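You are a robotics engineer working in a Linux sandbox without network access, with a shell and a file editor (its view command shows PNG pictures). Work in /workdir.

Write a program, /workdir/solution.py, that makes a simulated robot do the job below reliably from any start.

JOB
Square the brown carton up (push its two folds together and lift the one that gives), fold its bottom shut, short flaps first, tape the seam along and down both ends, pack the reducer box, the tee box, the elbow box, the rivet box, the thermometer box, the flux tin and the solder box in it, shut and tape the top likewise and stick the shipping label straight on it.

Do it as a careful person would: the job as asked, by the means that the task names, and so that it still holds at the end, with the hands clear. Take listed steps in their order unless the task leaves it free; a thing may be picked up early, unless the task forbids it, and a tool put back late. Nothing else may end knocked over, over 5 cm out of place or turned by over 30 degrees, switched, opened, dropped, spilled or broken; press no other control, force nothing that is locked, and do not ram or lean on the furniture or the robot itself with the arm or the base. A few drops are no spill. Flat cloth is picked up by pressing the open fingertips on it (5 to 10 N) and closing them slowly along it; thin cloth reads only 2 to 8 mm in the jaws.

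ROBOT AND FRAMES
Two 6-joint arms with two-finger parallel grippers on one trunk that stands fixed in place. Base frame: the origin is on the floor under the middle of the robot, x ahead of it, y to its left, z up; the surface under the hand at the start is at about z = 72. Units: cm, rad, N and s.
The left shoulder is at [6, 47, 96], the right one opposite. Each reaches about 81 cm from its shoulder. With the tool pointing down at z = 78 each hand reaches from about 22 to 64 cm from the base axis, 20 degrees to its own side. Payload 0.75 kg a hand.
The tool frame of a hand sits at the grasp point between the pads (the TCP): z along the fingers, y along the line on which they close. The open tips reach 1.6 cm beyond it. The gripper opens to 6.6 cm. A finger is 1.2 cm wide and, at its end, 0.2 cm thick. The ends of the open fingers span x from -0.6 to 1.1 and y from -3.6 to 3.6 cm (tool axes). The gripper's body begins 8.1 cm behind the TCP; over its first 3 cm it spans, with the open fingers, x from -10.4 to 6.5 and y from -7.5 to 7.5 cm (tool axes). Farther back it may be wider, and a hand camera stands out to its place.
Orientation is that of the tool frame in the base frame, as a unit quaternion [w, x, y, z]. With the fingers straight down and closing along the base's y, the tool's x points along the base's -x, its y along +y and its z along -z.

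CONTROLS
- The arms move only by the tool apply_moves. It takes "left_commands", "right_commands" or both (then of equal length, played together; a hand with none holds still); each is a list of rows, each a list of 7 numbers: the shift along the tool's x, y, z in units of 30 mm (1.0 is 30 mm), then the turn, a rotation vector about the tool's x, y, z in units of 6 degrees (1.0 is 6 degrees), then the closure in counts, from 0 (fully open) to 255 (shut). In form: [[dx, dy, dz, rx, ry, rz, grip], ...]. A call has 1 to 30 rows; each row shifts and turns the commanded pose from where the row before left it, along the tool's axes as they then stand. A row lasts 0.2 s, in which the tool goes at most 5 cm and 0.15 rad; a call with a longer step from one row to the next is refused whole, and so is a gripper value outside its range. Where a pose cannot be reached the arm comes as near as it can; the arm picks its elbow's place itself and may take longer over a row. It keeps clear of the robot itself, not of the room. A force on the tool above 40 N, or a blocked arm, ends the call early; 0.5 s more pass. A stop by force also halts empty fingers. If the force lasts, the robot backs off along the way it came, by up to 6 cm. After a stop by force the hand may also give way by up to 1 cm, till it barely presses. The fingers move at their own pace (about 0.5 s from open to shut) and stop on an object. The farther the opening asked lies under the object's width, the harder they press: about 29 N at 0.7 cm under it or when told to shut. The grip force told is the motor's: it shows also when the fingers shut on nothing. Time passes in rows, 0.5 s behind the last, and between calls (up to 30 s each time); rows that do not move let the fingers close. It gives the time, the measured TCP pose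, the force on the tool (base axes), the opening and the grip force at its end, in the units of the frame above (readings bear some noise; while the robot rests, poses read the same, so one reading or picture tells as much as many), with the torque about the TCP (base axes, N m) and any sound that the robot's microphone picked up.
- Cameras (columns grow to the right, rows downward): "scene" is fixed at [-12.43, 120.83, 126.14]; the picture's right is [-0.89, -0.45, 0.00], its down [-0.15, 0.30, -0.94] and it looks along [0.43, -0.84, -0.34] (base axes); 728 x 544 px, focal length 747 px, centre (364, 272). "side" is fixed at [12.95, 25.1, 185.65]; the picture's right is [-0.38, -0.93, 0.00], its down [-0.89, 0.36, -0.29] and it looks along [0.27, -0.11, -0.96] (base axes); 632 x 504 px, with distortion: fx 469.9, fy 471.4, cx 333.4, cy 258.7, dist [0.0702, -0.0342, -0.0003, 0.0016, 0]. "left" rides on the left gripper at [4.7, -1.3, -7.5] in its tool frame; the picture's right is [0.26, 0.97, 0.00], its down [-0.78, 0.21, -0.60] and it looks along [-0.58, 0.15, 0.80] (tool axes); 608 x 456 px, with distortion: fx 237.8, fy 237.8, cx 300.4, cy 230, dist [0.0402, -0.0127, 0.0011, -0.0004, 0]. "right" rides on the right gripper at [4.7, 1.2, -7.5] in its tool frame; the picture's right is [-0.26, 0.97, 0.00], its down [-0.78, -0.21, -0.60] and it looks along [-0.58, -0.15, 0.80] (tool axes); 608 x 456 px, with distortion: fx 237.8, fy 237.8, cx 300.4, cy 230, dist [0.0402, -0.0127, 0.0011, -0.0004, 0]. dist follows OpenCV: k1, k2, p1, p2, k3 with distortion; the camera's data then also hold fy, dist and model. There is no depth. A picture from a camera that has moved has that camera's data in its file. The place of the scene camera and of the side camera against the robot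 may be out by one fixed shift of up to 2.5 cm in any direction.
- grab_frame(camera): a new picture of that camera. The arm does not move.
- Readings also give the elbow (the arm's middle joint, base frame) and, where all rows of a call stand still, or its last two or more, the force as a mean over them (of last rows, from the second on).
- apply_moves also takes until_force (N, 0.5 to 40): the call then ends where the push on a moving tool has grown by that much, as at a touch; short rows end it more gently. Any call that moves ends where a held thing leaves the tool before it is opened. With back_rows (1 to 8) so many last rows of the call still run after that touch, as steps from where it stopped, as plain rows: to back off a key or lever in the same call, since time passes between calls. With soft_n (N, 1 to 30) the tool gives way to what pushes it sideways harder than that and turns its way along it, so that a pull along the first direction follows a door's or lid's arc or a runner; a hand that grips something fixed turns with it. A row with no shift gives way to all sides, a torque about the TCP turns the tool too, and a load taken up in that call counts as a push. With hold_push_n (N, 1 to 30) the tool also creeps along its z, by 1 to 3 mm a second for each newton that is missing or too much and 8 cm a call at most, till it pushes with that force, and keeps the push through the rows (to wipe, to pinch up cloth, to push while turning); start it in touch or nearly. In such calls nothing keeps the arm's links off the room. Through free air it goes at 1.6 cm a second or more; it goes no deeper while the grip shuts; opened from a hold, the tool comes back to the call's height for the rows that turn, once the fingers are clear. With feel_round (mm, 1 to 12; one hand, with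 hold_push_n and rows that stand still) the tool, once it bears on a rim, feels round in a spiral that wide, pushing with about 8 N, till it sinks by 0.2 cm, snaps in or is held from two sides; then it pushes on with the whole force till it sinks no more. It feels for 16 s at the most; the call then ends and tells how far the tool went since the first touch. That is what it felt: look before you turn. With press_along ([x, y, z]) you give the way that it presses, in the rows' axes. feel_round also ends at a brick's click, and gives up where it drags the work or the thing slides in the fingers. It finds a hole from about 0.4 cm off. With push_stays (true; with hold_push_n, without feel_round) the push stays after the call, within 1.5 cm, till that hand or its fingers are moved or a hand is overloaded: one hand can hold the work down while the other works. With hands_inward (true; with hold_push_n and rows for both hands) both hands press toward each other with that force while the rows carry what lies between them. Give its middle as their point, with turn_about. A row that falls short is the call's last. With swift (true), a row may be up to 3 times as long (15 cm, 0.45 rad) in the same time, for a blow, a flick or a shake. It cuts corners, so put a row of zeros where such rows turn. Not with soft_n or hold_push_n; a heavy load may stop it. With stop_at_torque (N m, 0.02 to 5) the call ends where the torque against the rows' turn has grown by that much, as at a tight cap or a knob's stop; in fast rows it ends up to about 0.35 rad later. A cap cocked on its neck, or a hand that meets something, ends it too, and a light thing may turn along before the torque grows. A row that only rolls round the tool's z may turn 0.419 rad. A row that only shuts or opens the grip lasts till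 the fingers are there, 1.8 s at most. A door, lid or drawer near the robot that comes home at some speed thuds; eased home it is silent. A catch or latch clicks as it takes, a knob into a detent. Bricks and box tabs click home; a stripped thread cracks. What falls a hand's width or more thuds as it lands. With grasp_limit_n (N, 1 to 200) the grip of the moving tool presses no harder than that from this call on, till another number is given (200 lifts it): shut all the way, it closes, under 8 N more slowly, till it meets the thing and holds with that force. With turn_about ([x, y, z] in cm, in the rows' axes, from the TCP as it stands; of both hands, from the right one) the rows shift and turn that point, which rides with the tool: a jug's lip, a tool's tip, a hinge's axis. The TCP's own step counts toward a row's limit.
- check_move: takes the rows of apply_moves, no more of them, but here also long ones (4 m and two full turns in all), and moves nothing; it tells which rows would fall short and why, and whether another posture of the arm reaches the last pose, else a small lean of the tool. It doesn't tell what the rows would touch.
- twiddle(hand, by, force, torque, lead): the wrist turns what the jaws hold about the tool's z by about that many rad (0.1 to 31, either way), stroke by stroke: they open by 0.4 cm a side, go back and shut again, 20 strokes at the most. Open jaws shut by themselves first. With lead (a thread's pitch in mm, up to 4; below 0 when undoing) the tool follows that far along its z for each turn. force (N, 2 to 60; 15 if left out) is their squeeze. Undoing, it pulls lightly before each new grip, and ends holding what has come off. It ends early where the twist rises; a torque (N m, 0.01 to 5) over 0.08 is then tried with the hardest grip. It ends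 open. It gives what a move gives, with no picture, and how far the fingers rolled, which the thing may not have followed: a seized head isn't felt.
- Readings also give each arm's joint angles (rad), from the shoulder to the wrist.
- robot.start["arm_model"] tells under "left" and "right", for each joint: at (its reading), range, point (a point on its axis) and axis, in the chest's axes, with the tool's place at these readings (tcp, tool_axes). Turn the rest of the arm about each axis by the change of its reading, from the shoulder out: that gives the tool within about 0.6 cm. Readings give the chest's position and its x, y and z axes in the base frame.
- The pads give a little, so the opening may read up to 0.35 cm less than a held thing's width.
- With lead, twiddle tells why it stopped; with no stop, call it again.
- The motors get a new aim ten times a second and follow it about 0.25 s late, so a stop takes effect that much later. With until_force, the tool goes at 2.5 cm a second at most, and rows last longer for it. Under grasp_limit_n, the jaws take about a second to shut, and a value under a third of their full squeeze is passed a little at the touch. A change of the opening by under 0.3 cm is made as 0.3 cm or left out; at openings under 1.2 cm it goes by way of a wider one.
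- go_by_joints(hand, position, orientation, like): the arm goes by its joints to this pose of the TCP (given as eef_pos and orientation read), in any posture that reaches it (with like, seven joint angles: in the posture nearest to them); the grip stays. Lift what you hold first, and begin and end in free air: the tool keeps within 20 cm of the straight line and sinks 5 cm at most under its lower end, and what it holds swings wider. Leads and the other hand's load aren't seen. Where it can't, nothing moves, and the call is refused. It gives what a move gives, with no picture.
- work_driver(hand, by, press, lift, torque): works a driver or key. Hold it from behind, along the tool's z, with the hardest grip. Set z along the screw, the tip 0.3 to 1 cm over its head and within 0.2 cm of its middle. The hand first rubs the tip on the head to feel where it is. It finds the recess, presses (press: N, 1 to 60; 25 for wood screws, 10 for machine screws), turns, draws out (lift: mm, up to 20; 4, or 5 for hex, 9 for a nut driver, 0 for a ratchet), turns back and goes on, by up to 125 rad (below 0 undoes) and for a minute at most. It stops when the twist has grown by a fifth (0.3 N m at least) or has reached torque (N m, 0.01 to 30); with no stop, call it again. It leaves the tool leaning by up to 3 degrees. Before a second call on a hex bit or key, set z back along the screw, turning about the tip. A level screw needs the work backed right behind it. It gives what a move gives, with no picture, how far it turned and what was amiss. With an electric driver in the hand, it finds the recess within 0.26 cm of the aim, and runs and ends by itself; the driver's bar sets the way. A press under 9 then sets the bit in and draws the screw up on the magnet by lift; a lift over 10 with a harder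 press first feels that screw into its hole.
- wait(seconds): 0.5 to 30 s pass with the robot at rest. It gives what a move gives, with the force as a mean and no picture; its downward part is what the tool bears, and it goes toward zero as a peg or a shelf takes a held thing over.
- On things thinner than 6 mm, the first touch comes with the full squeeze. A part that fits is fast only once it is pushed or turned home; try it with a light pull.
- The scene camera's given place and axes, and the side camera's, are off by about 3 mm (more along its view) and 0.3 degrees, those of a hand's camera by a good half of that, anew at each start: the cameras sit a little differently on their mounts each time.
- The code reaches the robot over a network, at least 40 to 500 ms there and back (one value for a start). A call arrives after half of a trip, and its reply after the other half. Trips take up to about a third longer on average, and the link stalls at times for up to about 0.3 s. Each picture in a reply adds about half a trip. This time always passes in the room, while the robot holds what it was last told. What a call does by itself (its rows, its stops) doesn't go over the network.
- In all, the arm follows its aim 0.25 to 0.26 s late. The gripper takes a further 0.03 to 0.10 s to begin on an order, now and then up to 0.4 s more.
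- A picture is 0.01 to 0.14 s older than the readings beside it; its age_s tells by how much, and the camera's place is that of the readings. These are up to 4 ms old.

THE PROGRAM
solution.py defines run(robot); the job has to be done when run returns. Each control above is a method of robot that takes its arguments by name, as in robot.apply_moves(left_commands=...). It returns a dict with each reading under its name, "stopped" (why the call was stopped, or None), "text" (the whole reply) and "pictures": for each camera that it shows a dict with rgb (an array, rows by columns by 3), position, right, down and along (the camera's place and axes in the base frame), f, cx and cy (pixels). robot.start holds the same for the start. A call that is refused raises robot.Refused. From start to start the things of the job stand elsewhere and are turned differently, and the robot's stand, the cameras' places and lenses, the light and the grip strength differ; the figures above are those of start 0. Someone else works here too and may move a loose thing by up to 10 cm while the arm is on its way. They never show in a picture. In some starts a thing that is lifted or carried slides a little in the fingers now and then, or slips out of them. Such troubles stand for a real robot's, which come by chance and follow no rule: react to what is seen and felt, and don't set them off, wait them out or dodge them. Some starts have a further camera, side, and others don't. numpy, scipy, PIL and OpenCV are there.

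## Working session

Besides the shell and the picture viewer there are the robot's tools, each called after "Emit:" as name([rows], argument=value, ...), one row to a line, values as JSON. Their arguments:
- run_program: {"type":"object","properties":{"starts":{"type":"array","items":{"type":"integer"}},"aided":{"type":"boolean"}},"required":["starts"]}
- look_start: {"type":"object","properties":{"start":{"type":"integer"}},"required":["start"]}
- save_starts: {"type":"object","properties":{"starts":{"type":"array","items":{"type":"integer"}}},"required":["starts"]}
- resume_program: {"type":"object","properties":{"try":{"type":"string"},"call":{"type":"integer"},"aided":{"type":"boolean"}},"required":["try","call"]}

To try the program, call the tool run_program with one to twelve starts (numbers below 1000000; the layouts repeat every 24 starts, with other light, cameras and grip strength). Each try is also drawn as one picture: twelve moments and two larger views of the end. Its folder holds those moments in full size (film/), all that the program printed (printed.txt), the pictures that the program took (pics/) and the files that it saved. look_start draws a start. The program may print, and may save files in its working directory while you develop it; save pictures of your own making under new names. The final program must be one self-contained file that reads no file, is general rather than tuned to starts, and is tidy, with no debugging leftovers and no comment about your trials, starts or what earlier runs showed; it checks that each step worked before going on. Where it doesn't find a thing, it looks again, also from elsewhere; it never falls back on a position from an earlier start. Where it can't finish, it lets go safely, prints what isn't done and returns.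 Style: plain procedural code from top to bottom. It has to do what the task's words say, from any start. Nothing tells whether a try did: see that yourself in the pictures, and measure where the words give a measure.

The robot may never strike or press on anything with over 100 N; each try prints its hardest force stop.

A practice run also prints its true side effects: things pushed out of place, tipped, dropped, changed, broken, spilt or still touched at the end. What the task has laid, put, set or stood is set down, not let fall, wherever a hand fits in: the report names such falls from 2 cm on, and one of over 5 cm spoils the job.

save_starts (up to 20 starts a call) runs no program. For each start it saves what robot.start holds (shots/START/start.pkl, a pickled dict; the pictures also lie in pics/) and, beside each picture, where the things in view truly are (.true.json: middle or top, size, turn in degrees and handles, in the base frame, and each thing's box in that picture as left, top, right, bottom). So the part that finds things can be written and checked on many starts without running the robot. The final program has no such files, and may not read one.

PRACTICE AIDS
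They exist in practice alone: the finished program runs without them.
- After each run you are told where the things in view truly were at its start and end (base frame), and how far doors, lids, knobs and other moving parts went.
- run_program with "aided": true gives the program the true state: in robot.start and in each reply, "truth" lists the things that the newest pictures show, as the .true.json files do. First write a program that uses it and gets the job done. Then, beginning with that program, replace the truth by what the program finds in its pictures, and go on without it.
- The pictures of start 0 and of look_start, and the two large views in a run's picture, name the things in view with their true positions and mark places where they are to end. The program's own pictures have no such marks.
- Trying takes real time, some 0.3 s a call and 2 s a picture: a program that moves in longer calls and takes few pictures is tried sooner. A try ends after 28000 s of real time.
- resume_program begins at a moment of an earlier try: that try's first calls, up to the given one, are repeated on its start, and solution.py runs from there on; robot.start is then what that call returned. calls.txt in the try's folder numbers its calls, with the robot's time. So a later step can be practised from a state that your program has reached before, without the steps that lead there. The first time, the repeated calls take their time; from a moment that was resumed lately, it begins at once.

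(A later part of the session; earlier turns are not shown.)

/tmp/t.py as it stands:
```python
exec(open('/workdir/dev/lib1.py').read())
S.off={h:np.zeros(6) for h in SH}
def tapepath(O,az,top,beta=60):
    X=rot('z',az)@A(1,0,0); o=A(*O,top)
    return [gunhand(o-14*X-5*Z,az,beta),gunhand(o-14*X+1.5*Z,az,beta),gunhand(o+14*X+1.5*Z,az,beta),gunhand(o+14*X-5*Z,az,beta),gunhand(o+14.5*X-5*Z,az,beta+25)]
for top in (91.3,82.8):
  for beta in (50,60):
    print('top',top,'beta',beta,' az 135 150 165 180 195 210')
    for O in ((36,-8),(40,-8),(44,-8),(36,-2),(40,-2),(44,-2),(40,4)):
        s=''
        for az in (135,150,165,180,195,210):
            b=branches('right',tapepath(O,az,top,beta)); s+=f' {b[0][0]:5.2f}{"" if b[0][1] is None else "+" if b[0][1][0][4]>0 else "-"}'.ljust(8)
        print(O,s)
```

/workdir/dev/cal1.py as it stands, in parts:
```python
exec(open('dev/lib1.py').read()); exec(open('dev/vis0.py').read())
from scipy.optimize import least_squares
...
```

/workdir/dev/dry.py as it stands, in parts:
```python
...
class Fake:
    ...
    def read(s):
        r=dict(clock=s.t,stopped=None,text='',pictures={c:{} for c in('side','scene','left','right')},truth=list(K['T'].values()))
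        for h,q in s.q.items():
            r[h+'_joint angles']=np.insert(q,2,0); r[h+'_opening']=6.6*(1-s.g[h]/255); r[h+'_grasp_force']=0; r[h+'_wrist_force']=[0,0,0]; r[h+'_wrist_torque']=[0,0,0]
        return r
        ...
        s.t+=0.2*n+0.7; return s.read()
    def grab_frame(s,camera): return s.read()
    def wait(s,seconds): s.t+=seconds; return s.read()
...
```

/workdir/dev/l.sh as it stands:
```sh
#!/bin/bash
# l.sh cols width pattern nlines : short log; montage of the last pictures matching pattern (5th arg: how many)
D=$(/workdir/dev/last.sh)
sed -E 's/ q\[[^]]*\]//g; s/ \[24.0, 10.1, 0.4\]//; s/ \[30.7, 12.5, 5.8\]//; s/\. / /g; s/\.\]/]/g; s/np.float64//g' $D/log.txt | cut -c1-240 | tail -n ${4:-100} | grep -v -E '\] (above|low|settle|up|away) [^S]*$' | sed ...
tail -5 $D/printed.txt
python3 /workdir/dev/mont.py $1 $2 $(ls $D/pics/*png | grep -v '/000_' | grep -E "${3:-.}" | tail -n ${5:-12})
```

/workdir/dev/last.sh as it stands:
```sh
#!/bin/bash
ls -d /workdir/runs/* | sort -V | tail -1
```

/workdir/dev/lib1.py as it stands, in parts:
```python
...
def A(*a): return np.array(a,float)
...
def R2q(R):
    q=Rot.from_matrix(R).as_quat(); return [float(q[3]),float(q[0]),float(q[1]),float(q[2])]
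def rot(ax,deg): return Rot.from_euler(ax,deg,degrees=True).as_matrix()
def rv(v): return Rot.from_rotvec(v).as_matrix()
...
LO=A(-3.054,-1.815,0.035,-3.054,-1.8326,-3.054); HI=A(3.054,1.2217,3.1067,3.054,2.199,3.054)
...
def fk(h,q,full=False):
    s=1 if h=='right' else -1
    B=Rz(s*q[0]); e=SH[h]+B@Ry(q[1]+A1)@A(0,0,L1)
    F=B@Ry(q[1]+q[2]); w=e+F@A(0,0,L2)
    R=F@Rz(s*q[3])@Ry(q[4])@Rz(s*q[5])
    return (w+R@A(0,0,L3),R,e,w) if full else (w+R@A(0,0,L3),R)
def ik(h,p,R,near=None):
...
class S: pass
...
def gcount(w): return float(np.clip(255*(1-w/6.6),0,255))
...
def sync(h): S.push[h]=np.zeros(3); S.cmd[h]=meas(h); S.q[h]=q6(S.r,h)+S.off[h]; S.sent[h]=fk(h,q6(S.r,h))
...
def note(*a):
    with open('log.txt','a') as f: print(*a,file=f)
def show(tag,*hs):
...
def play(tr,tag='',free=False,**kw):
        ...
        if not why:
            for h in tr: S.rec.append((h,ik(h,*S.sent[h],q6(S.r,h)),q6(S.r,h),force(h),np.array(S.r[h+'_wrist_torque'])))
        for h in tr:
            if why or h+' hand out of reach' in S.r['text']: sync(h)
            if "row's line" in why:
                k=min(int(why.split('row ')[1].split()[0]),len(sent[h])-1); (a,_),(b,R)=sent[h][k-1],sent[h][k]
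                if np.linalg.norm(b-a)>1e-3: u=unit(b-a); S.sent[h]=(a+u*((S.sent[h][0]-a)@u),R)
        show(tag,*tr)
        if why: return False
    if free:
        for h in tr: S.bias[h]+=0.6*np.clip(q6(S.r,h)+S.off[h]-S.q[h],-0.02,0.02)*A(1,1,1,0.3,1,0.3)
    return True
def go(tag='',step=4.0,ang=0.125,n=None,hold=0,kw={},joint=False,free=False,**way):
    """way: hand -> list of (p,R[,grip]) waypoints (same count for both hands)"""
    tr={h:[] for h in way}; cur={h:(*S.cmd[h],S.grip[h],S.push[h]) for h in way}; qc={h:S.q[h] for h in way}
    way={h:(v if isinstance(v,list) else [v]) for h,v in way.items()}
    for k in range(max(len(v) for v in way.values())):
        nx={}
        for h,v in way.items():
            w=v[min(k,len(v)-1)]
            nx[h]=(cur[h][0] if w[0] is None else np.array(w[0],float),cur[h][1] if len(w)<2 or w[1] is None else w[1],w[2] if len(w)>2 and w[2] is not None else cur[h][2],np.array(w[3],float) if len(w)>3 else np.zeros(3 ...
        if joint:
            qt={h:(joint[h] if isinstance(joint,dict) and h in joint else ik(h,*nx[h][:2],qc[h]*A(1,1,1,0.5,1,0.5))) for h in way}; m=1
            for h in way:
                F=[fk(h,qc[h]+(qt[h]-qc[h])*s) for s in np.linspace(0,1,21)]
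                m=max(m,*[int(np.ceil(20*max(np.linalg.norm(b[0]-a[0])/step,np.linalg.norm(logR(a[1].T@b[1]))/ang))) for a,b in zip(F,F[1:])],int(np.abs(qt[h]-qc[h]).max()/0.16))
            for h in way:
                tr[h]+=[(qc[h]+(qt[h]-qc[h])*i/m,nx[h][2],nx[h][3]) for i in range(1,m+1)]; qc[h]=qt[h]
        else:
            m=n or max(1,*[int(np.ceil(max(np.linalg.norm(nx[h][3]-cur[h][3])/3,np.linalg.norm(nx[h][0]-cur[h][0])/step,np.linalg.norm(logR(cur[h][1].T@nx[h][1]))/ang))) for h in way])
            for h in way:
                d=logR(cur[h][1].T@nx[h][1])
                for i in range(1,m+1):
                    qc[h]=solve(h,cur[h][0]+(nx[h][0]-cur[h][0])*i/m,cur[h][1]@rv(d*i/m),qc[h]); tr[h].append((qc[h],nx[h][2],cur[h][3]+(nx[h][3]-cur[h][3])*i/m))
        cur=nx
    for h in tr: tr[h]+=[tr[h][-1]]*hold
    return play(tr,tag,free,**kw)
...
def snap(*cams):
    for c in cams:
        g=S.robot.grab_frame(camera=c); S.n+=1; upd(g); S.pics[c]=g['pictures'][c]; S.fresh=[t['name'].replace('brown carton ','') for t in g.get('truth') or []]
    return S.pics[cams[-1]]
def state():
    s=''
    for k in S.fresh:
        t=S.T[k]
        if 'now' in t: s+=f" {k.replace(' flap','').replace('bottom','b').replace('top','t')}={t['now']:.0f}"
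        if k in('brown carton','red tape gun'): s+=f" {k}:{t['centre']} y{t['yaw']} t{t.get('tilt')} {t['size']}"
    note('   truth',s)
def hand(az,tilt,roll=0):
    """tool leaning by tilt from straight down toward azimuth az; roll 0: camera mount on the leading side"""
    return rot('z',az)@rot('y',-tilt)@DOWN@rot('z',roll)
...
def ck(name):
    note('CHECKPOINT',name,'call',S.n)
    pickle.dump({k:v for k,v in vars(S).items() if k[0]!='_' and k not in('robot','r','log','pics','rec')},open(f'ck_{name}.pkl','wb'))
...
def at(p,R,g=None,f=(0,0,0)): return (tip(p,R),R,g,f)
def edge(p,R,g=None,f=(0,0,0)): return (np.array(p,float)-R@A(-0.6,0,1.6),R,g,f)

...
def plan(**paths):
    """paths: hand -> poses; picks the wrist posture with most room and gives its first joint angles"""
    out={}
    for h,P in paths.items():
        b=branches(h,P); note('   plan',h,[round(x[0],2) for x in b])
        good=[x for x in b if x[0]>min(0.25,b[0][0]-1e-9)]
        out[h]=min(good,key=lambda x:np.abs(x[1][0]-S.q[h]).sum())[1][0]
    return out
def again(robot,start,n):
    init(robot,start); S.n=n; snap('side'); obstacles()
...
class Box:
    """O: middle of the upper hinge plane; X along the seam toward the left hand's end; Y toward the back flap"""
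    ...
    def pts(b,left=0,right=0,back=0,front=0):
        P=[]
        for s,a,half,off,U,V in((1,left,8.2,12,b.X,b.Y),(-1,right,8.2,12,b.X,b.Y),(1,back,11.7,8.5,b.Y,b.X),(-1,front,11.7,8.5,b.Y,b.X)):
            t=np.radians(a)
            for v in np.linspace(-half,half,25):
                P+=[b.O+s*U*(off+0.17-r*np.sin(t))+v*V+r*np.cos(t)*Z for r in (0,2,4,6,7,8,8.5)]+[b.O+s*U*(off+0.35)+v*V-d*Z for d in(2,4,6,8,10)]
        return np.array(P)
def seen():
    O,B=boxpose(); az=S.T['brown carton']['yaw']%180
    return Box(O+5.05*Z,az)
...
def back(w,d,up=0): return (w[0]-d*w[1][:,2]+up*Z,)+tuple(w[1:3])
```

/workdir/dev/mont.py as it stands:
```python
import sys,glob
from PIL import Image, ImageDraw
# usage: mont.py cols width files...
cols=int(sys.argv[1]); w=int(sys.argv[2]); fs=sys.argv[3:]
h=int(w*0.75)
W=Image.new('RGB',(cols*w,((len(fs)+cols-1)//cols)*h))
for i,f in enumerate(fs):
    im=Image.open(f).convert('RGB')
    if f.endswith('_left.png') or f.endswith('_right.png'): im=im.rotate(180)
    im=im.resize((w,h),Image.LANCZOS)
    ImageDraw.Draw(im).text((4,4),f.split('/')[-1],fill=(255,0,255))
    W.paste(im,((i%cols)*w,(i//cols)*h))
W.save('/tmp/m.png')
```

```bash
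cd /workdir
python3 - <<'E'
s=open('dev/lib1.py').read()
s=s.replace("""        if joint:
            qt={h:(joint[h] if isinstance(joint,dict) and h in joint else ik(h,*nx[h][:2],qc[h]*A(1,1,1,0.5,1,0.5))) for h in way}; m=1
""","""        if joint:
            qt={h:(joint[h] if isinstance(joint,dict) and h in joint else ik(h,*nx[h][:2],qc[h]*A(1,1,1,0.5,3,0.5))) for h in way}; m=1
            for h in way:
                if qt[h][4]*qc[h][4]<0: hop(h,qt[h]); qc[h]=qt[h]
""")
s=s.replace("""        if why: return False
""","""        if 'SHORT' in open('log.txt').read().split('\\n')[-2]:
            for h in tr: sync(h)
        if why: return False
""")
s=s.replace("np.abs(x[1][0]-S.q[h]).sum())[1][0]","np.abs(x[1][0]-S.q[h]).sum()+3*(x[1][0][4]*S.q[h][4]<0))[1][0]")
s+='''
def hop(h,q):
    qr=np.clip(q-S.off[h]-S.bias[h],LO+0.004,HI-0.004); p,R=fk(h,qr)
    S.r=S.robot.go_by_joints(hand=h,position=[float(v) for v in p],orientation=R2q(R),like=[float(v) for v in np.insert(qr,2,0)]); S.n+=1
    S.q[h]=q; S.cmd[h]=fk(h,q); S.sent[h]=(p,R); S.push[h]=np.zeros(3); show('hop',h)
def crease(a,r,k=0.8,rest=None):
    """force (N) that holds a flap at angle a at r cm from its hinge"""
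    return k*max(0,min(0.427*a+4.9,a-(rest or 0)))/r
'''
open('dev/lib1.py','w').write(s)
s=open('dev/dry.py').read()
s=s.replace("    def grab_frame","    def go_by_joints(s,hand,position,orientation,like):\n        s.q[hand]=np.delete(like,2); s.t+=4; print('HOP',hand); return s.read()\n    def grab_frame")
open('dev/dry.py','w').write(s)
E
cat > dev/e16.py <<'E'
DRY=False
def onflap(b,U,off,a,r,d=0):
    """point on a flap's outer face (hinge at off along U) and the face's normal"""
    t=np.radians(a); N=U*np.cos(t)+Z*np.sin(t)
    return b.O+off*U+r*(Z*np.cos(t)-U*np.sin(t))+(0.35+d)*N,N
def nearflap(b,a,r=5.5,d=0,rest=None):
    p,N=onflap(b,b.X,12,a,r,d+0.15)
    return at(p-0.35*Z-1.5*b.Y,hand(b.az+180,25)@rot('z',-90),255,-N*crease(a,r,0.8,rest)*(d<=0))
def fork(b,a,phi,w,r=5.5,d=0,y=3.4,rest=None):
    p,N=onflap(b,-b.X,12,a,r,d+0.15); T=rv(np.cross(b.Y,Z)*np.radians(phi))
    return at(p-0.35*Z+(8.5-y)*b.Y+T@b.Y*w/2,T@hand(b.az,np.interp(a,[0,90],[30,15])),gcount(w),-N*crease(a,r,0.8,rest)*(d<=0))
def takeover(b,a,r=7,d=0):
    p,N=onflap(b,b.Y,8.5,a,r,d+0.35)
    return at(p+6.5*b.X,hand(b.az+180,25)@rot('z',-90),255,-N*crease(a,r,1.1)*(d<=0))
def pinch(b,z,w,f=0): return at(b.p(-7,-8.67,z),hand(b.az,20),gcount(w),-f*Z)
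def backflap(b,a,r,d=0,f=0):
    p,N=onflap(b,b.Y,8.5,a,r,d)
    return edge(p+7.5*b.X-3.4*(rot('z',35)@b.X),hand(b.az+125,35),0,-N*(f+crease(a,r,1.1,46))*(d<=0))
def frontflap(b,a,r=6.7,d=0,f=0):
    p,N=onflap(b,-b.Y,8.5,a,r,d)
    return edge(p-4*b.X,hand(b.az-80,np.interp(a,[0,90],[35,25])),255,-N*(f+crease(a,r,1.1))*(d<=0))
def run(robot):
    again(robot,8,87)
    b=seen(); b2=Box((41,3,b.O[2]),137); note(b.O,b.az); S.P=b.pts(57)
    q=plan(left=[back(nearflap(b,50,d=1),4),nearflap(b,92),takeover(b,45),takeover(b,90)],right=[back(fork(b,-10,0,6.6,d=1),4),fork(b,92,12,6.6),fork(b,92,52,3)])
    go('up',left=(S.cmd['left'][0]+A(0,4,12),),right=(S.cmd['right'][0]+A(0,-8,12),))
    go('above',joint=q,free=True,left=back(nearflap(b,50,d=1),4),right=back(fork(b,-10,5,6.6,d=1),4))
    go('low',free=True,step=2,left=nearflap(b,50,d=1),right=fork(b,-10,5,6.6,d=1)); S.P=b.pts(90,0)
    go('near',step=1,left=[nearflap(b,a,rest=57) for a in(60,75,93)]); S.P=b.pts(90,90)
    go('far',step=1,right=[fork(b,a,np.interp(a,[0,90],[5,12]),6.6) for a in(0,20,40,60,78,94)]); snap('side'); state()
    go('fork',step=0.5,ang=0.07,right=fork(b,94,32,5)); snap('side'); state()
    go('fork',step=0.5,ang=0.07,right=fork(b,94,54,3)); snap('side'); state()
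    ck('first'); S.P=b.pts(90,90,47)
    go('over',step=2,free=True,left=[back(nearflap(b,90,d=1),9),takeover(b,47,d=3),takeover(b,47,d=0.8)]); go('take',step=0.6,left=takeover(b,53)); snap('side'); state()
    go('out',step=1.5,right=[fork(b,90,53,3,d=0.6),back(fork(b,90,53,3,d=0.6),1.5),back(fork(b,90,45,6,d=0.6,y=5),3)]); snap('side'); state()
    w=back(fork(b,90,45,6,d=0.6,y=5),3)
    go('out',step=2,right=[(w[0]-9*b.X+Z,),(w[0]-11*b.X+10*Z,)]); snap('side'); state()
    ck('taken'); S.P=b.pts(90,90,90)
    go('back',step=0.8,left=[takeover(b,a) for a in(65,78,91)]); snap('side'); state()
    if not DRY: b=seen()
    mid=[Box(b.O+(b2.O-b.O)*s,b.az+(b2.az-b.az)*s) for s in np.linspace(0,1,5)]
    go('above',joint=True,free=True,right=pinch(b,11,4)); go('low',free=True,right=pinch(b,3,4)); go('pinch',n=3,hold=2,right=pinch(b,3,0))
    go('off',step=1.5,left=[takeover(b,70,d=0.2),takeover(b,50,d=0.2),takeover(b,40,d=3)]); S.P=b2.pts(85,85,46)
    q=plan(left=[back(backflap(b2,40,6.7,d=2),5),backflap(b2,90,6.7)])
    go('above',joint=q,free=True,left=back(backflap(b2,40,6.7,d=2),5))
    go('yaw',step=1.5,ang=0.09,right=[pinch(m,3.2,0) for m in mid[1:]]); go('set',n=2,right=pinch(b2,3,0,3)); snap('side'); state()
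    ck('yawed')
    b=b2 if DRY else seen(); S.P=b.pts(90,90,90)
    go('low',free=True,left=backflap(b,40,6.7,d=1))
    go('back',step=0.8,left=[backflap(b,50,6.7),backflap(b,70,6.7),backflap(b,90,6.7,f=6)]); snap('side'); state()
    go('open',n=2,hold=1,right=pinch(b2,3,4)); go('up',right=pinch(b2,11,4))
    go('above',joint=True,free=True,right=back(frontflap(b,-10,d=1),4)); go('low',free=True,right=frontflap(b,-10,d=1)); S.P=b.pts(90,90,90,90)
    go('front',step=1,right=[frontflap(b,a) for a in(0,20,40,60,75)]+[frontflap(b,90,f=5)]); snap('side'); state()
    ck('both')
    go('shift',step=1,left=[backflap(b,90,6.7,0.9),backflap(b,90,10.4,0.9),backflap(b,90,10.4,f=12)]); snap('side'); state()
    go('off',right=back(frontflap(b,90,d=1),12)); snap('side','scene'); state()
    ck('held')
E
cat dev/lib1.py dev/e16.py > solution.py; python3 dev/dry.py 025_start8 free
```

```text
HOP left
HOP right
plan left [(0.69), (0.14)]
plan right [(0.74), (-1.35)]
BOXCLEAR fork right (-0.5, 'body', 5)
CHECKPOINT first call 100
BOXCLEAR out right (-1.1, 'rail', 6)
BOXCLEAR out right (-1.2, 'rail', 0)
CHECKPOINT taken call 107
plan left [(0.79), (0.43)]
CHECKPOINT yawed call 117
CHECKPOINT both call 126
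CHECKPOINT held call 131
time 67
```

```bash
cd /workdir; python3 - <<'E'
s=open('dev/e16.py').read()
s=s.replace("fork(b,94,54,3)","fork(b,94,50,2.8)")
a=s.index("    go('out',step=1.5"); e=s.index("    ck('taken')")
s=s[:a]+"""    w=fork(b,90,43,5,d=1.3,y=4.6)
    go('out',step=1,right=[fork(b,90,47,4.5,d=0.3),w]); go('out',step=2,right=[(w[0]-9*b.X,),(w[0]-12*b.X+10*Z,)]); snap('side'); state()
"""+s[e:]
open('dev/e16.py','w').write(s)
E
cat dev/lib1.py dev/e16.py > solution.py; python3 dev/dry.py 025_start8 free
```

```text
HOP left
HOP right
plan left [(0.69), (0.14)]
plan right [(0.74), (-1.35)]
CHECKPOINT first call 100
CHECKPOINT taken call 106
plan left [(0.79), (0.43)]
CHECKPOINT yawed call 116
CHECKPOINT both call 125
CHECKPOINT held call 130
time 67
```

Emit:
resume_program(try="025_start8", call=87, aided=true)

```text
start 8: the program ran to its end; ended at 236 s after 43 calls; force stops 1, the hardest at 40 N; side effects: carton left bottom is still touched; carton back bottom is still touched; picture: runs/034_start8/film.png
truly, at the start (base frame, cm): brown carton middle [45.4, 2.7, 72.2], turned -90.0 degrees; reducer box middle [32.1, 45.3, 75.2], turned 9.0 degrees; brown carton inside top [41.0, 2.7, 80.8], turned -90.0 degrees; tee box middle [42.4, 46.7, 74.8], turned 4.0 degrees; elbow box middle [33.1, 37.6, 74.6], turned 8.0 degrees; rivet box middle [43.5, 39.0, 74.5], turned 11.0 degrees; thermometer box middle [34.2, 29.9, 74.7], turned 5.0 degrees; flux tin middle [44.5, 31.2, 74.6], turned 7.0 degrees; solder box middle [35.2, 22.1, 75.0], turned 10.0 degrees; shipping label middle [54.9, -49.4, 80.7], turned -80.0 degrees; brown carton front bottom flap middle [36.1, 2.7, 72.2], turned to 0.0 degrees (shut 90.0,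 open 0.0); brown carton left bottom flap middle [36.4, 6.2, 72.9], turned to 0.0 degrees (shut 90.0, open 0.0); brown carton back bottom flap middle [36.1, -14.3, 73.2], turned to 0.0 degrees (shut 90.0, open 0.0); brown carton left wall middle [45.4, 6.2, 72.9], turned to 2.0 degrees (shut 90.0, open 0.0); order board middle [38.8, 34.4, 72.6], turned 7.0 degrees; brown carton back wall middle [45.5, -14.3, 73.2], turned to 178.0 degrees (shut 90.0, open 0.0)
truly, at the end (base frame, cm): brown carton middle [39.4, -4.3, 85.6], turned -36.0 degrees; reducer box middle [32.1, 45.3, 75.2], turned 9.0 degrees; brown carton inside top [44.5, 2.7, 90.1], turned -36.0 degrees; tee box middle [42.4, 46.7, 74.8], turned 4.0 degrees; elbow box middle [33.1, 37.6, 74.6], turned 8.0 degrees; rivet box middle [43.5, 39.0, 74.5], turned 11.0 degrees; thermometer box middle [34.2, 29.9, 74.7], turned 5.0 degrees; flux tin middle [44.5, 31.2, 74.6], turned 7.0 degrees; solder box middle [35.1, 22.6, 75.0], turned 16.0 degrees; shipping label middle [54.9, -49.4, 80.7], turned -80.0 degrees; brown carton back bottom flap middle [50.0, 9.3, 95.0], turned to 1.7 degrees (shut 90.0, open 0.0); brown carton left bottom flap middle [38.3, 7.1, 91.0], turned to 81.2 degrees (shut 90.0, open 0.0); brown carton back wall middle [50.1, 9.4, 85.6], turned to 92.2 degrees (shut 90.0, open 0.0); brown carton front bottom flap middle [39.4, -4.2, 95.0], turned to 1.0 degrees (shut 90.0, open 0.0); brown carton left wall middle [34.9, 9.7, 85.6], turned to 87.8 degrees (shut 90.0, open 0.0); brown carton back top flap middle [50.1, 9.4, 76.3], turned to 0.1 degrees (shut 90.0, open 0.0)
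truly, parts that move: brown carton front bottom flap turns from 90 (shut) to 0 (open) degrees: 0 at the start, -6.3 to 1.5 on the way, 1 at the end; brown carton left bottom flap turns from 90 (shut) to 0 (open) degrees: 0 at the start, 0 to 96.1 on the way, 81.2 at the end; brown carton back bottom flap turns from 90 (shut) to 0 (open) degrees: 0 at the start, -2.3 to 2 on the way, 1.7 at the end; brown carton left wall turns from 90 (shut) to 0 (open) degrees: 2 at the start, 2 to 88.1 on the way, 87.8 at the end; brown carton back wall turns from 90 (shut) to 0 (open) degrees: 178 at the start, 91.9 to 178 on the way, 92.2 at the end; brown carton right wall turns from 90 (shut) to 0 (open) degrees: 86.9 at the start, 84.7 to 87.7 on the way, 87.7 at the end; brown carton right bottom flap turns from 90 (shut) to 0 (open) degrees: -0 at the start, -0 to 16.5 on the way, 2.8 at the end; brown carton left top flap turns from 90 (shut) to 0 (open) degrees: 0 at the start, 0 to 0 on the way, 0 at the end
```

```bash
cd /workdir; dev/l.sh 3 450 'side|scene' 100 6
```

```text
[39.32 -3.97 90.65] 92.0
   plan left [(0.64), (0.17)]
   plan right [(0.62), (-1.59)]
[90 161] hop l p[37.4 7.4 99.3] d[-0.1 0.3 -0.8] a1 F[-6 5 -1] o3.0
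[91 166] hop r p[48.3 -21.3 98.3] d[-0 -0.4 -2 ] a3 F[0 0 -3] o3.0
[94 170] near l p[37.6 3.3 91.6] d[0 0.1 -0.3] a0 F[0 0 7]
[95 173] far r p[49.4 -13.7 92.5] d[1.9 -3.1 -0.2] a2 F[1 -10 11] o6.6
   truth  C:[31.0, -0.9, 85.6] y-88.0 t90 left b=96 left wall=88 right b=7 front b=-1 right wall=88
[97 176] fork r p[48.1 -13.7 92.9] d[2.1 -3.1 -0.2] a3 F[7 -5 5] o4.9
   truth  C:[31.1, -0.9, 85.6] y-88.0 t90 left b=96 right b=11 left wall=88 front b=-1 right wall=88 back b=-1
[99 178] fork r p[46.6 -13.6 92.7] d[2.2 -2.9 0.2] a4 F[6 -7 7] o2.7
   truth  C:[30.9, -0.5, 85.6] y-88.0 t90 left b=96 right b=16 left wall=88 right wall=88 front b=-1 back b=-2
CHECKPOINT first call 100
[101 183] over l p[43.4 3.4 97.2] d[-0.1 0 -0.7] a1 F[9 -9 1]
[102 184] take l p[41.6 2.9 96.1] d[-0.8 -0.5 -0.8] a1 F[9 -8 -1]
   truth  C:[29.8, 2.6, 85.6] y-90.0 t90 right b=5 left b=69 right wall=87 front b=-1
[104 187] out r p[44.3 -10.8 94.7] d[0.1 -0.1 -0.3] a0 F[1 1 -4] o5.0
[105 190] out r p[44.5 -22.9 104.9] d[-0.1 -0.2 -0 ] a0 F[1 0 -3] o5.0
   truth  C:[29.9, 2.7, 85.6] y-90.0 t90 left b=69 front b=-1 right b=5 left wall=87
CHECKPOINT taken call 106
[107 192] back l p[40.3 3.3 92.1] d[-0.2 0.1 -0.6] a1 F[1 -3 4]
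   truth  C:[29.9, 2.7, 85.6] y-90.0 t90 left b=70 front b=-1 left wall=87 right b=5
[111 199] pinch r p[30.1 -5.2 95.6] d[0.2 0 0.5] a1 F[-2 -4 11] o0.2
[112 202] off l p[45.4 9.5 100.1] d[-0 0 0.3] a0 F[-7 6 -2]
   plan left [(0.82), (0.45)]
[114 209] yaw r p[40.4 -8.2 95.8] d[-0.2 0.3 0.5] a1 F[-7 -5 6] o0.3
[115 210] set r p[40.5 -8.2 95.8] d[-0.1 0.3 0.6] a1 F[1 2 17] o0.3
   truth  C:[34.7, -2.6, 85.6] y-46.0 t90 front b=-2 right b=3 back b=-1 left b=42 right wall=85
CHECKPOINT yawed call 116
[118 215] back l p[43.6 11.7 94.7] d[2.5 1.5 2.7] a5 F[2 9 35] o6.5
   truth  C:[34.7, -2.6, 85.6] y-46.0 t90 back b=1 front b=-6 left b=63 right b=3 left wall=84
[120 217] open r p[40.6 -8.7 94.3] d[-0 -0.2 -0.9] a1 F[-8 -5 -2] o4.0
[124 228] front r p[41.7 -3.3 92.7] d[0 0 0] a0 F[-1 -1 1] STOP row 17 (right hand):  40 N (
   truth  C:[40.1, -1.7, 86.5] y-37.0 t94 front b=1 back b=1 left b=87 left wall=88 right b=3
CHECKPOINT both call 125
[126 232] shift l p[45.9 14.1 93.1] d[7.5 6.4 1.1] a13 F[4 6 7] o6.6
   truth  C:[41.7, -2.7, 85.6] y-33.0 t90 front b=1 back b=2 left b=80 left wall=88 right b=3
[128 235] off r p[39.4 -6.2 104.4] d[0.2 0.2 0.4] a1 F[2 1 -3]
   truth  C:[39.4, -4.3, 85.6] y-36.0 t90 back b=2 left b=81 front b=1 left wall=88
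CHECKPOINT held call 130
```

View /tmp/m.png

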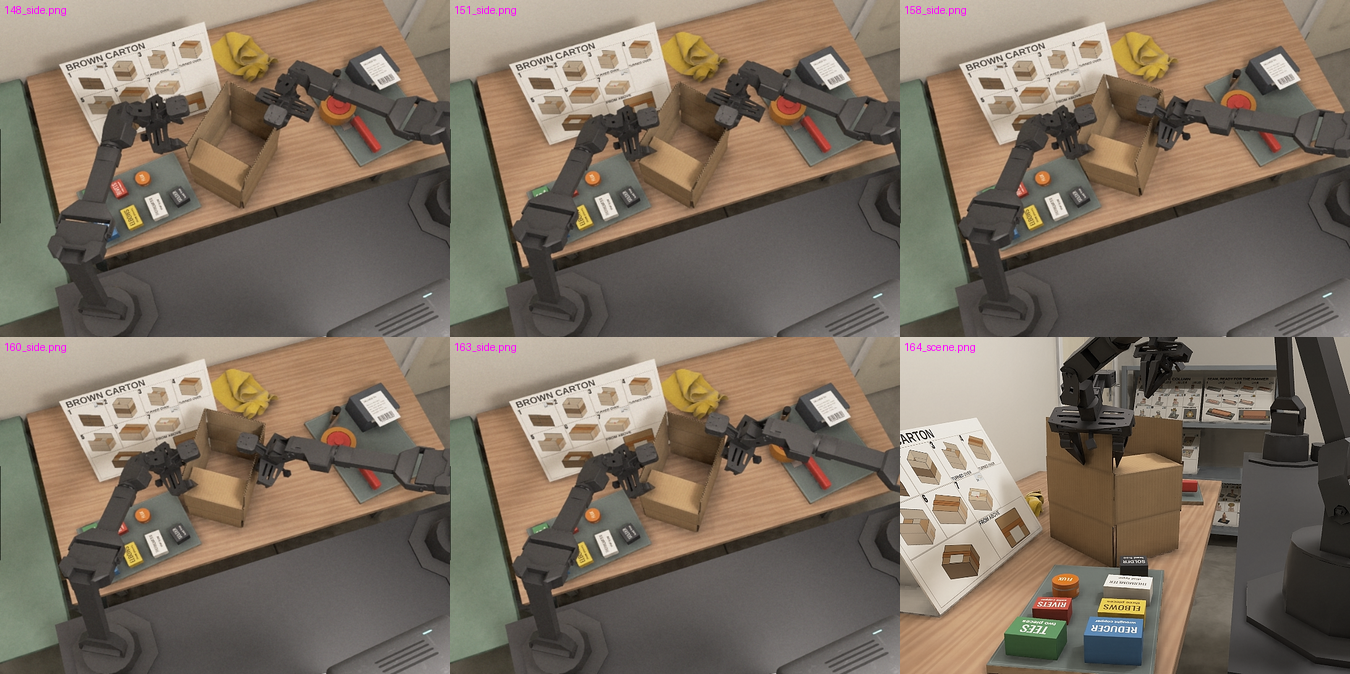

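```bash
cd /workdir; ls runs/034_start8/pics/*png | tr '\n' ' ' | sed 's#runs/034_start8/pics/##g'; ls runs/034_start8/film | tr '\n' ' '; grep -E '^\[9[2-5]' runs/034_start8/log.txt | cut -c1-230; python3 - <<'E'
from PIL import Image
import glob
fs=sorted(f for f in glob.glob('/workdir/runs/034_start8/pics/*side.png') if '/000_' not in f)[:3]
W=Image.new('RGB',(1260,420))
for i,f in enumerate(fs): W.paste(Image.open(f).convert('RGB').crop((290,130,500,340)).resize((420,420),Image.BICUBIC),(420*i,0))
W.save('/tmp/m.png')
E
```

```text
114_side.png 115_side.png 124_side.png 127_side.png 129_side.png 132_side.png 136_side.png 138_side.png 148_side.png 151_side.png 158_side.png 160_side.png 163_side.png 164_scene.png 00_153s.png 01_165s.png 02_176s.png 03_176s.png 04_187s.png 05_197s.png 06_209s.png 07_223s.png 08_235s.png 09_235s.png 10_236s.png 11_236s.png [92 167] above l p[37.5 7.2 99.6] d[0.1 0.1 -0.4] a1 F[-1. 1. -3.] o0.0 q[0.8 0.3 1.4 0.3 1.1 0.7] r p[48.4 -21.2 99.4] d[0.1 -0.3 -0.9] a1 F[4. 2. -2.] o6.6 q[0.4 0.4 1.4 0.4 1.3 -1.3]
[93 168] low l p[37.3 5.6 95.9] d[-0.2 0.2 -0.5] a1 F[-1. 1. 2.] o0.0 q[0.8 0.4 1.4 0.3 1. 0.7] r p[47.9 -18.8 96.7] d[-0.2 0.1 -0.4] a1 F[7. 4. -1.] o6.6 q[0.4 0.4 1.5 0.4 1.1 -1.4]
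[94 170] near l p[37.6 3.3 91.6] d[0. 0.1 -0.3] a0 F[0. 0. 7.] o0.0 q[0.9 0.5 1.4 0.3 0.9 0.7]
[95 173] far r p[49.4 -13.7 92.5] d[1.9 -3.1 -0.2] a2 F[1. -10. 11.] o6.6 q[0.6 0.5 1.3 0. 1. -1. ]
```

View /tmp/m.png

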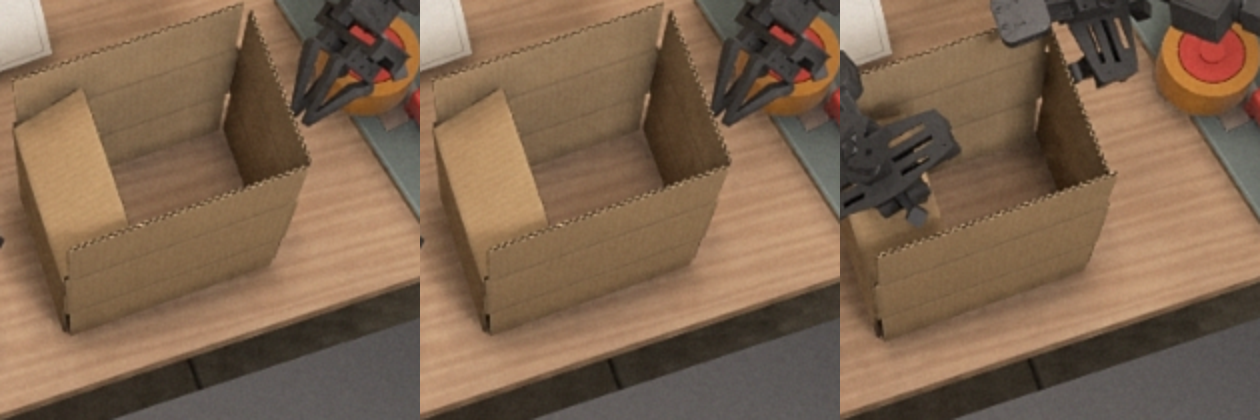

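```bash
cd /workdir; python3 - <<'E'
s=open('dev/e16.py').read()
s=s[:s.index('def run')]+'''def run(robot):
    again(robot,8,94)
    b=seen(); state(); S.grip['left']=255
    for a in (0,10,20,35,50,65):
        go('far',step=1,right=fork(b,a,np.interp(a,[0,90],[5,12]),6.6)); snap('right','side'); state()
'''
open('/tmp/t.py','w').write(s)
E
cat dev/lib1.py /tmp/t.py > solution.py
```

```text
(no output)
```

Emit:
resume_program(try="034_start8", call=94, aided=true)

```text
start 8: the program ran to its end; ended at 186 s after 19 calls; force stops 0; side effects: carton left bottom is still touched; carton right bottom is still touched; carton back bottom is still touched; picture: runs/035_start8/film.png
truly, at the start (base frame, cm): brown carton middle [45.4, 2.7, 72.2], turned -90.0 degrees; reducer box middle [32.1, 45.3, 75.2], turned 9.0 degrees; brown carton inside top [41.0, 2.7, 80.8], turned -90.0 degrees; tee box middle [42.4, 46.7, 74.8], turned 4.0 degrees; elbow box middle [33.1, 37.6, 74.6], turned 8.0 degrees; rivet box middle [43.5, 39.0, 74.5], turned 11.0 degrees; thermometer box middle [34.2, 29.9, 74.7], turned 5.0 degrees; flux tin middle [44.5, 31.2, 74.6], turned 7.0 degrees; solder box middle [35.2, 22.1, 75.0], turned 10.0 degrees; shipping label middle [54.9, -49.4, 80.7], turned -80.0 degrees; brown carton front bottom flap middle [36.1, 2.7, 72.2], turned to 0.0 degrees (shut 90.0, open 0.0); brown carton left bottom flap middle [36.4, 6.2, 72.9], turned to 0.0 degrees (shut 90.0, open 0.0); brown carton back bottom flap middle [36.1, -14.3, 73.2], turned to 0.0 degrees (shut 90.0, open 0.0); brown carton left wall middle [45.4, 6.2, 72.9], turned to 2.0 degrees (shut 90.0, open 0.0); order board middle [38.8, 34.4, 72.6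], turned 7.0 degrees; brown carton back wall middle [45.5, -14.3, 73.2], turned to 178.0 degrees (shut 90.0, open 0.0)
truly, at the end (base frame, cm): brown carton middle [31.5, -3.8, 85.6], turned -83.0 degrees; reducer box middle [32.1, 45.3, 75.2], turned 9.0 degrees; brown carton inside top [40.1, -2.7, 90.1], turned -83.0 degrees; tee box middle [42.4, 46.7, 74.8], turned 4.0 degrees; elbow box middle [33.1, 37.6, 74.6], turned 8.0 degrees; rivet box middle [43.5, 39.0, 74.5], turned 11.0 degrees; thermometer box middle [34.2, 29.9, 74.7], turned 5.0 degrees; flux tin middle [44.5, 31.2, 74.6], turned 7.0 degrees; solder box middle [35.1, 22.6, 75.0], turned 16.0 degrees; shipping label middle [54.9, -49.4, 80.7], turned -80.0 degrees; brown carton left bottom flap middle [39.0, 4.8, 89.7], turned to 98.3 degrees (shut 90.0, open 0.0); brown carton right bottom flap middle [41.4, -12.3, 93.6], turned to 41.5 degrees (shut 90.0, open 0.0); brown carton left wall middle [38.7, 9.1, 85.6], turned to 87.7 degrees (shut 90.0, open 0.0); brown carton back bottom flap middle [48.9, -2.3, 95.0], turned to -1.1 degrees (shut 90.0, open 0.0); brown carton front bottom flap middle [31.4, -3.8, 95.0], turned to -1.4 degrees (shut 90.0, open 0.0); brown carton right wall middle [41.6, -15.1, 85.6], turned to 87.7 degrees (shut 90.0, open 0.0)
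truly, parts that move: brown carton front bottom flap turns from 90 (shut) to 0 (open) degrees: 0 at the start, -1.4 to 0 on the way, -1.4 at the end; brown carton left bottom flap turns from 90 (shut) to 0 (open) degrees: 0 at the start, 0 to 98.3 on the way, 98.3 at the end; brown carton back bottom flap turns from 90 (shut) to 0 (open) degrees: 0 at the start, -1.2 to 0 on the way, -1.1 at the end; brown carton left wall turns from 90 (shut) to 0 (open) degrees: 2 at the start, 2 to 87.7 on the way, 87.7 at the end; brown carton back wall turns from 90 (shut) to 0 (open) degrees: 178 at the start, 92.3 to 178 on the way, 92.3 at the end; brown carton right wall turns from 90 (shut) to 0 (open) degrees: 86.9 at the start, 86.9 to 87.7 on the way, 87.7 at the end; brown carton right bottom flap turns from 90 (shut) to 0 (open) degrees: -0 at the start, -0 to 41.5 on the way, 41.5 at the end; brown carton left top flap turns from 90 (shut) to 0 (open) degrees: 0 at the start, 0 to 0 on the way, 0 at the end
```

```bash
cd /workdir; dev/l.sh 3 420 'right' 100 6
```

```text
   truth  C:[30.5, -3.9, 85.6] y-89.0 t90 left b=96 left wall=88 front b=-1 back b=-1 right wall=88
[96 172] far r p[47.5 -17.3 98.2] d[-0.1 -0 0.7] a1 F[2 1 -2] o6.6
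   truth  C:[30.5, -3.9, 85.6] y-89.0 t90 left b=97 left wall=88 front b=-1 back b=-1
[99 174] far r p[47.6 -16.5 98.5] d[0 -0.3 1 ] a2 F[-6 -6 -1] o6.6
   truth  C:[30.5, -3.9, 85.6] y-89.0 t90 left b=98 left wall=88 right b=6 front b=-1 back b=-1
[102 177] far r p[47.4 -15.3 98.4] d[-0.1 -0.1 0.9] a1 F[-5 -5 0] o6.6
   truth  C:[31.2, -3.8, 85.6] y-85.0 t90 left b=98 right b=8 left wall=88 front b=-1 back b=-1
[105 179] far r p[47.8 -14.4 97.9] d[0.3 -0.6 1 ] a1 F[-4 -8 -1] o6.6
   truth  C:[31.5, -3.8, 85.7] y-83.0 t90 left b=98 right b=12 left wall=88 front b=-1 back b=-1 right wall=88
[108 182] far r p[48 -13.6 97 ] d[0.7 -1 0.8] a1 F[-5 -10 2] o6.6
   truth  C:[31.5, -3.8, 85.6] y-83.0 t90 left b=98 right b=22 left wall=88 front b=-1 back b=-1 right wall=88
[111 184] far r p[48 -12.3 96.3] d[0.6 -0.6 1.1] a2 F[-2 -5 5] o6.6
   truth  C:[31.5, -3.8, 85.6] y-83.0 t90 left b=98 right b=41 left wall=88 back b=-1 front b=-1 right wall=88
```

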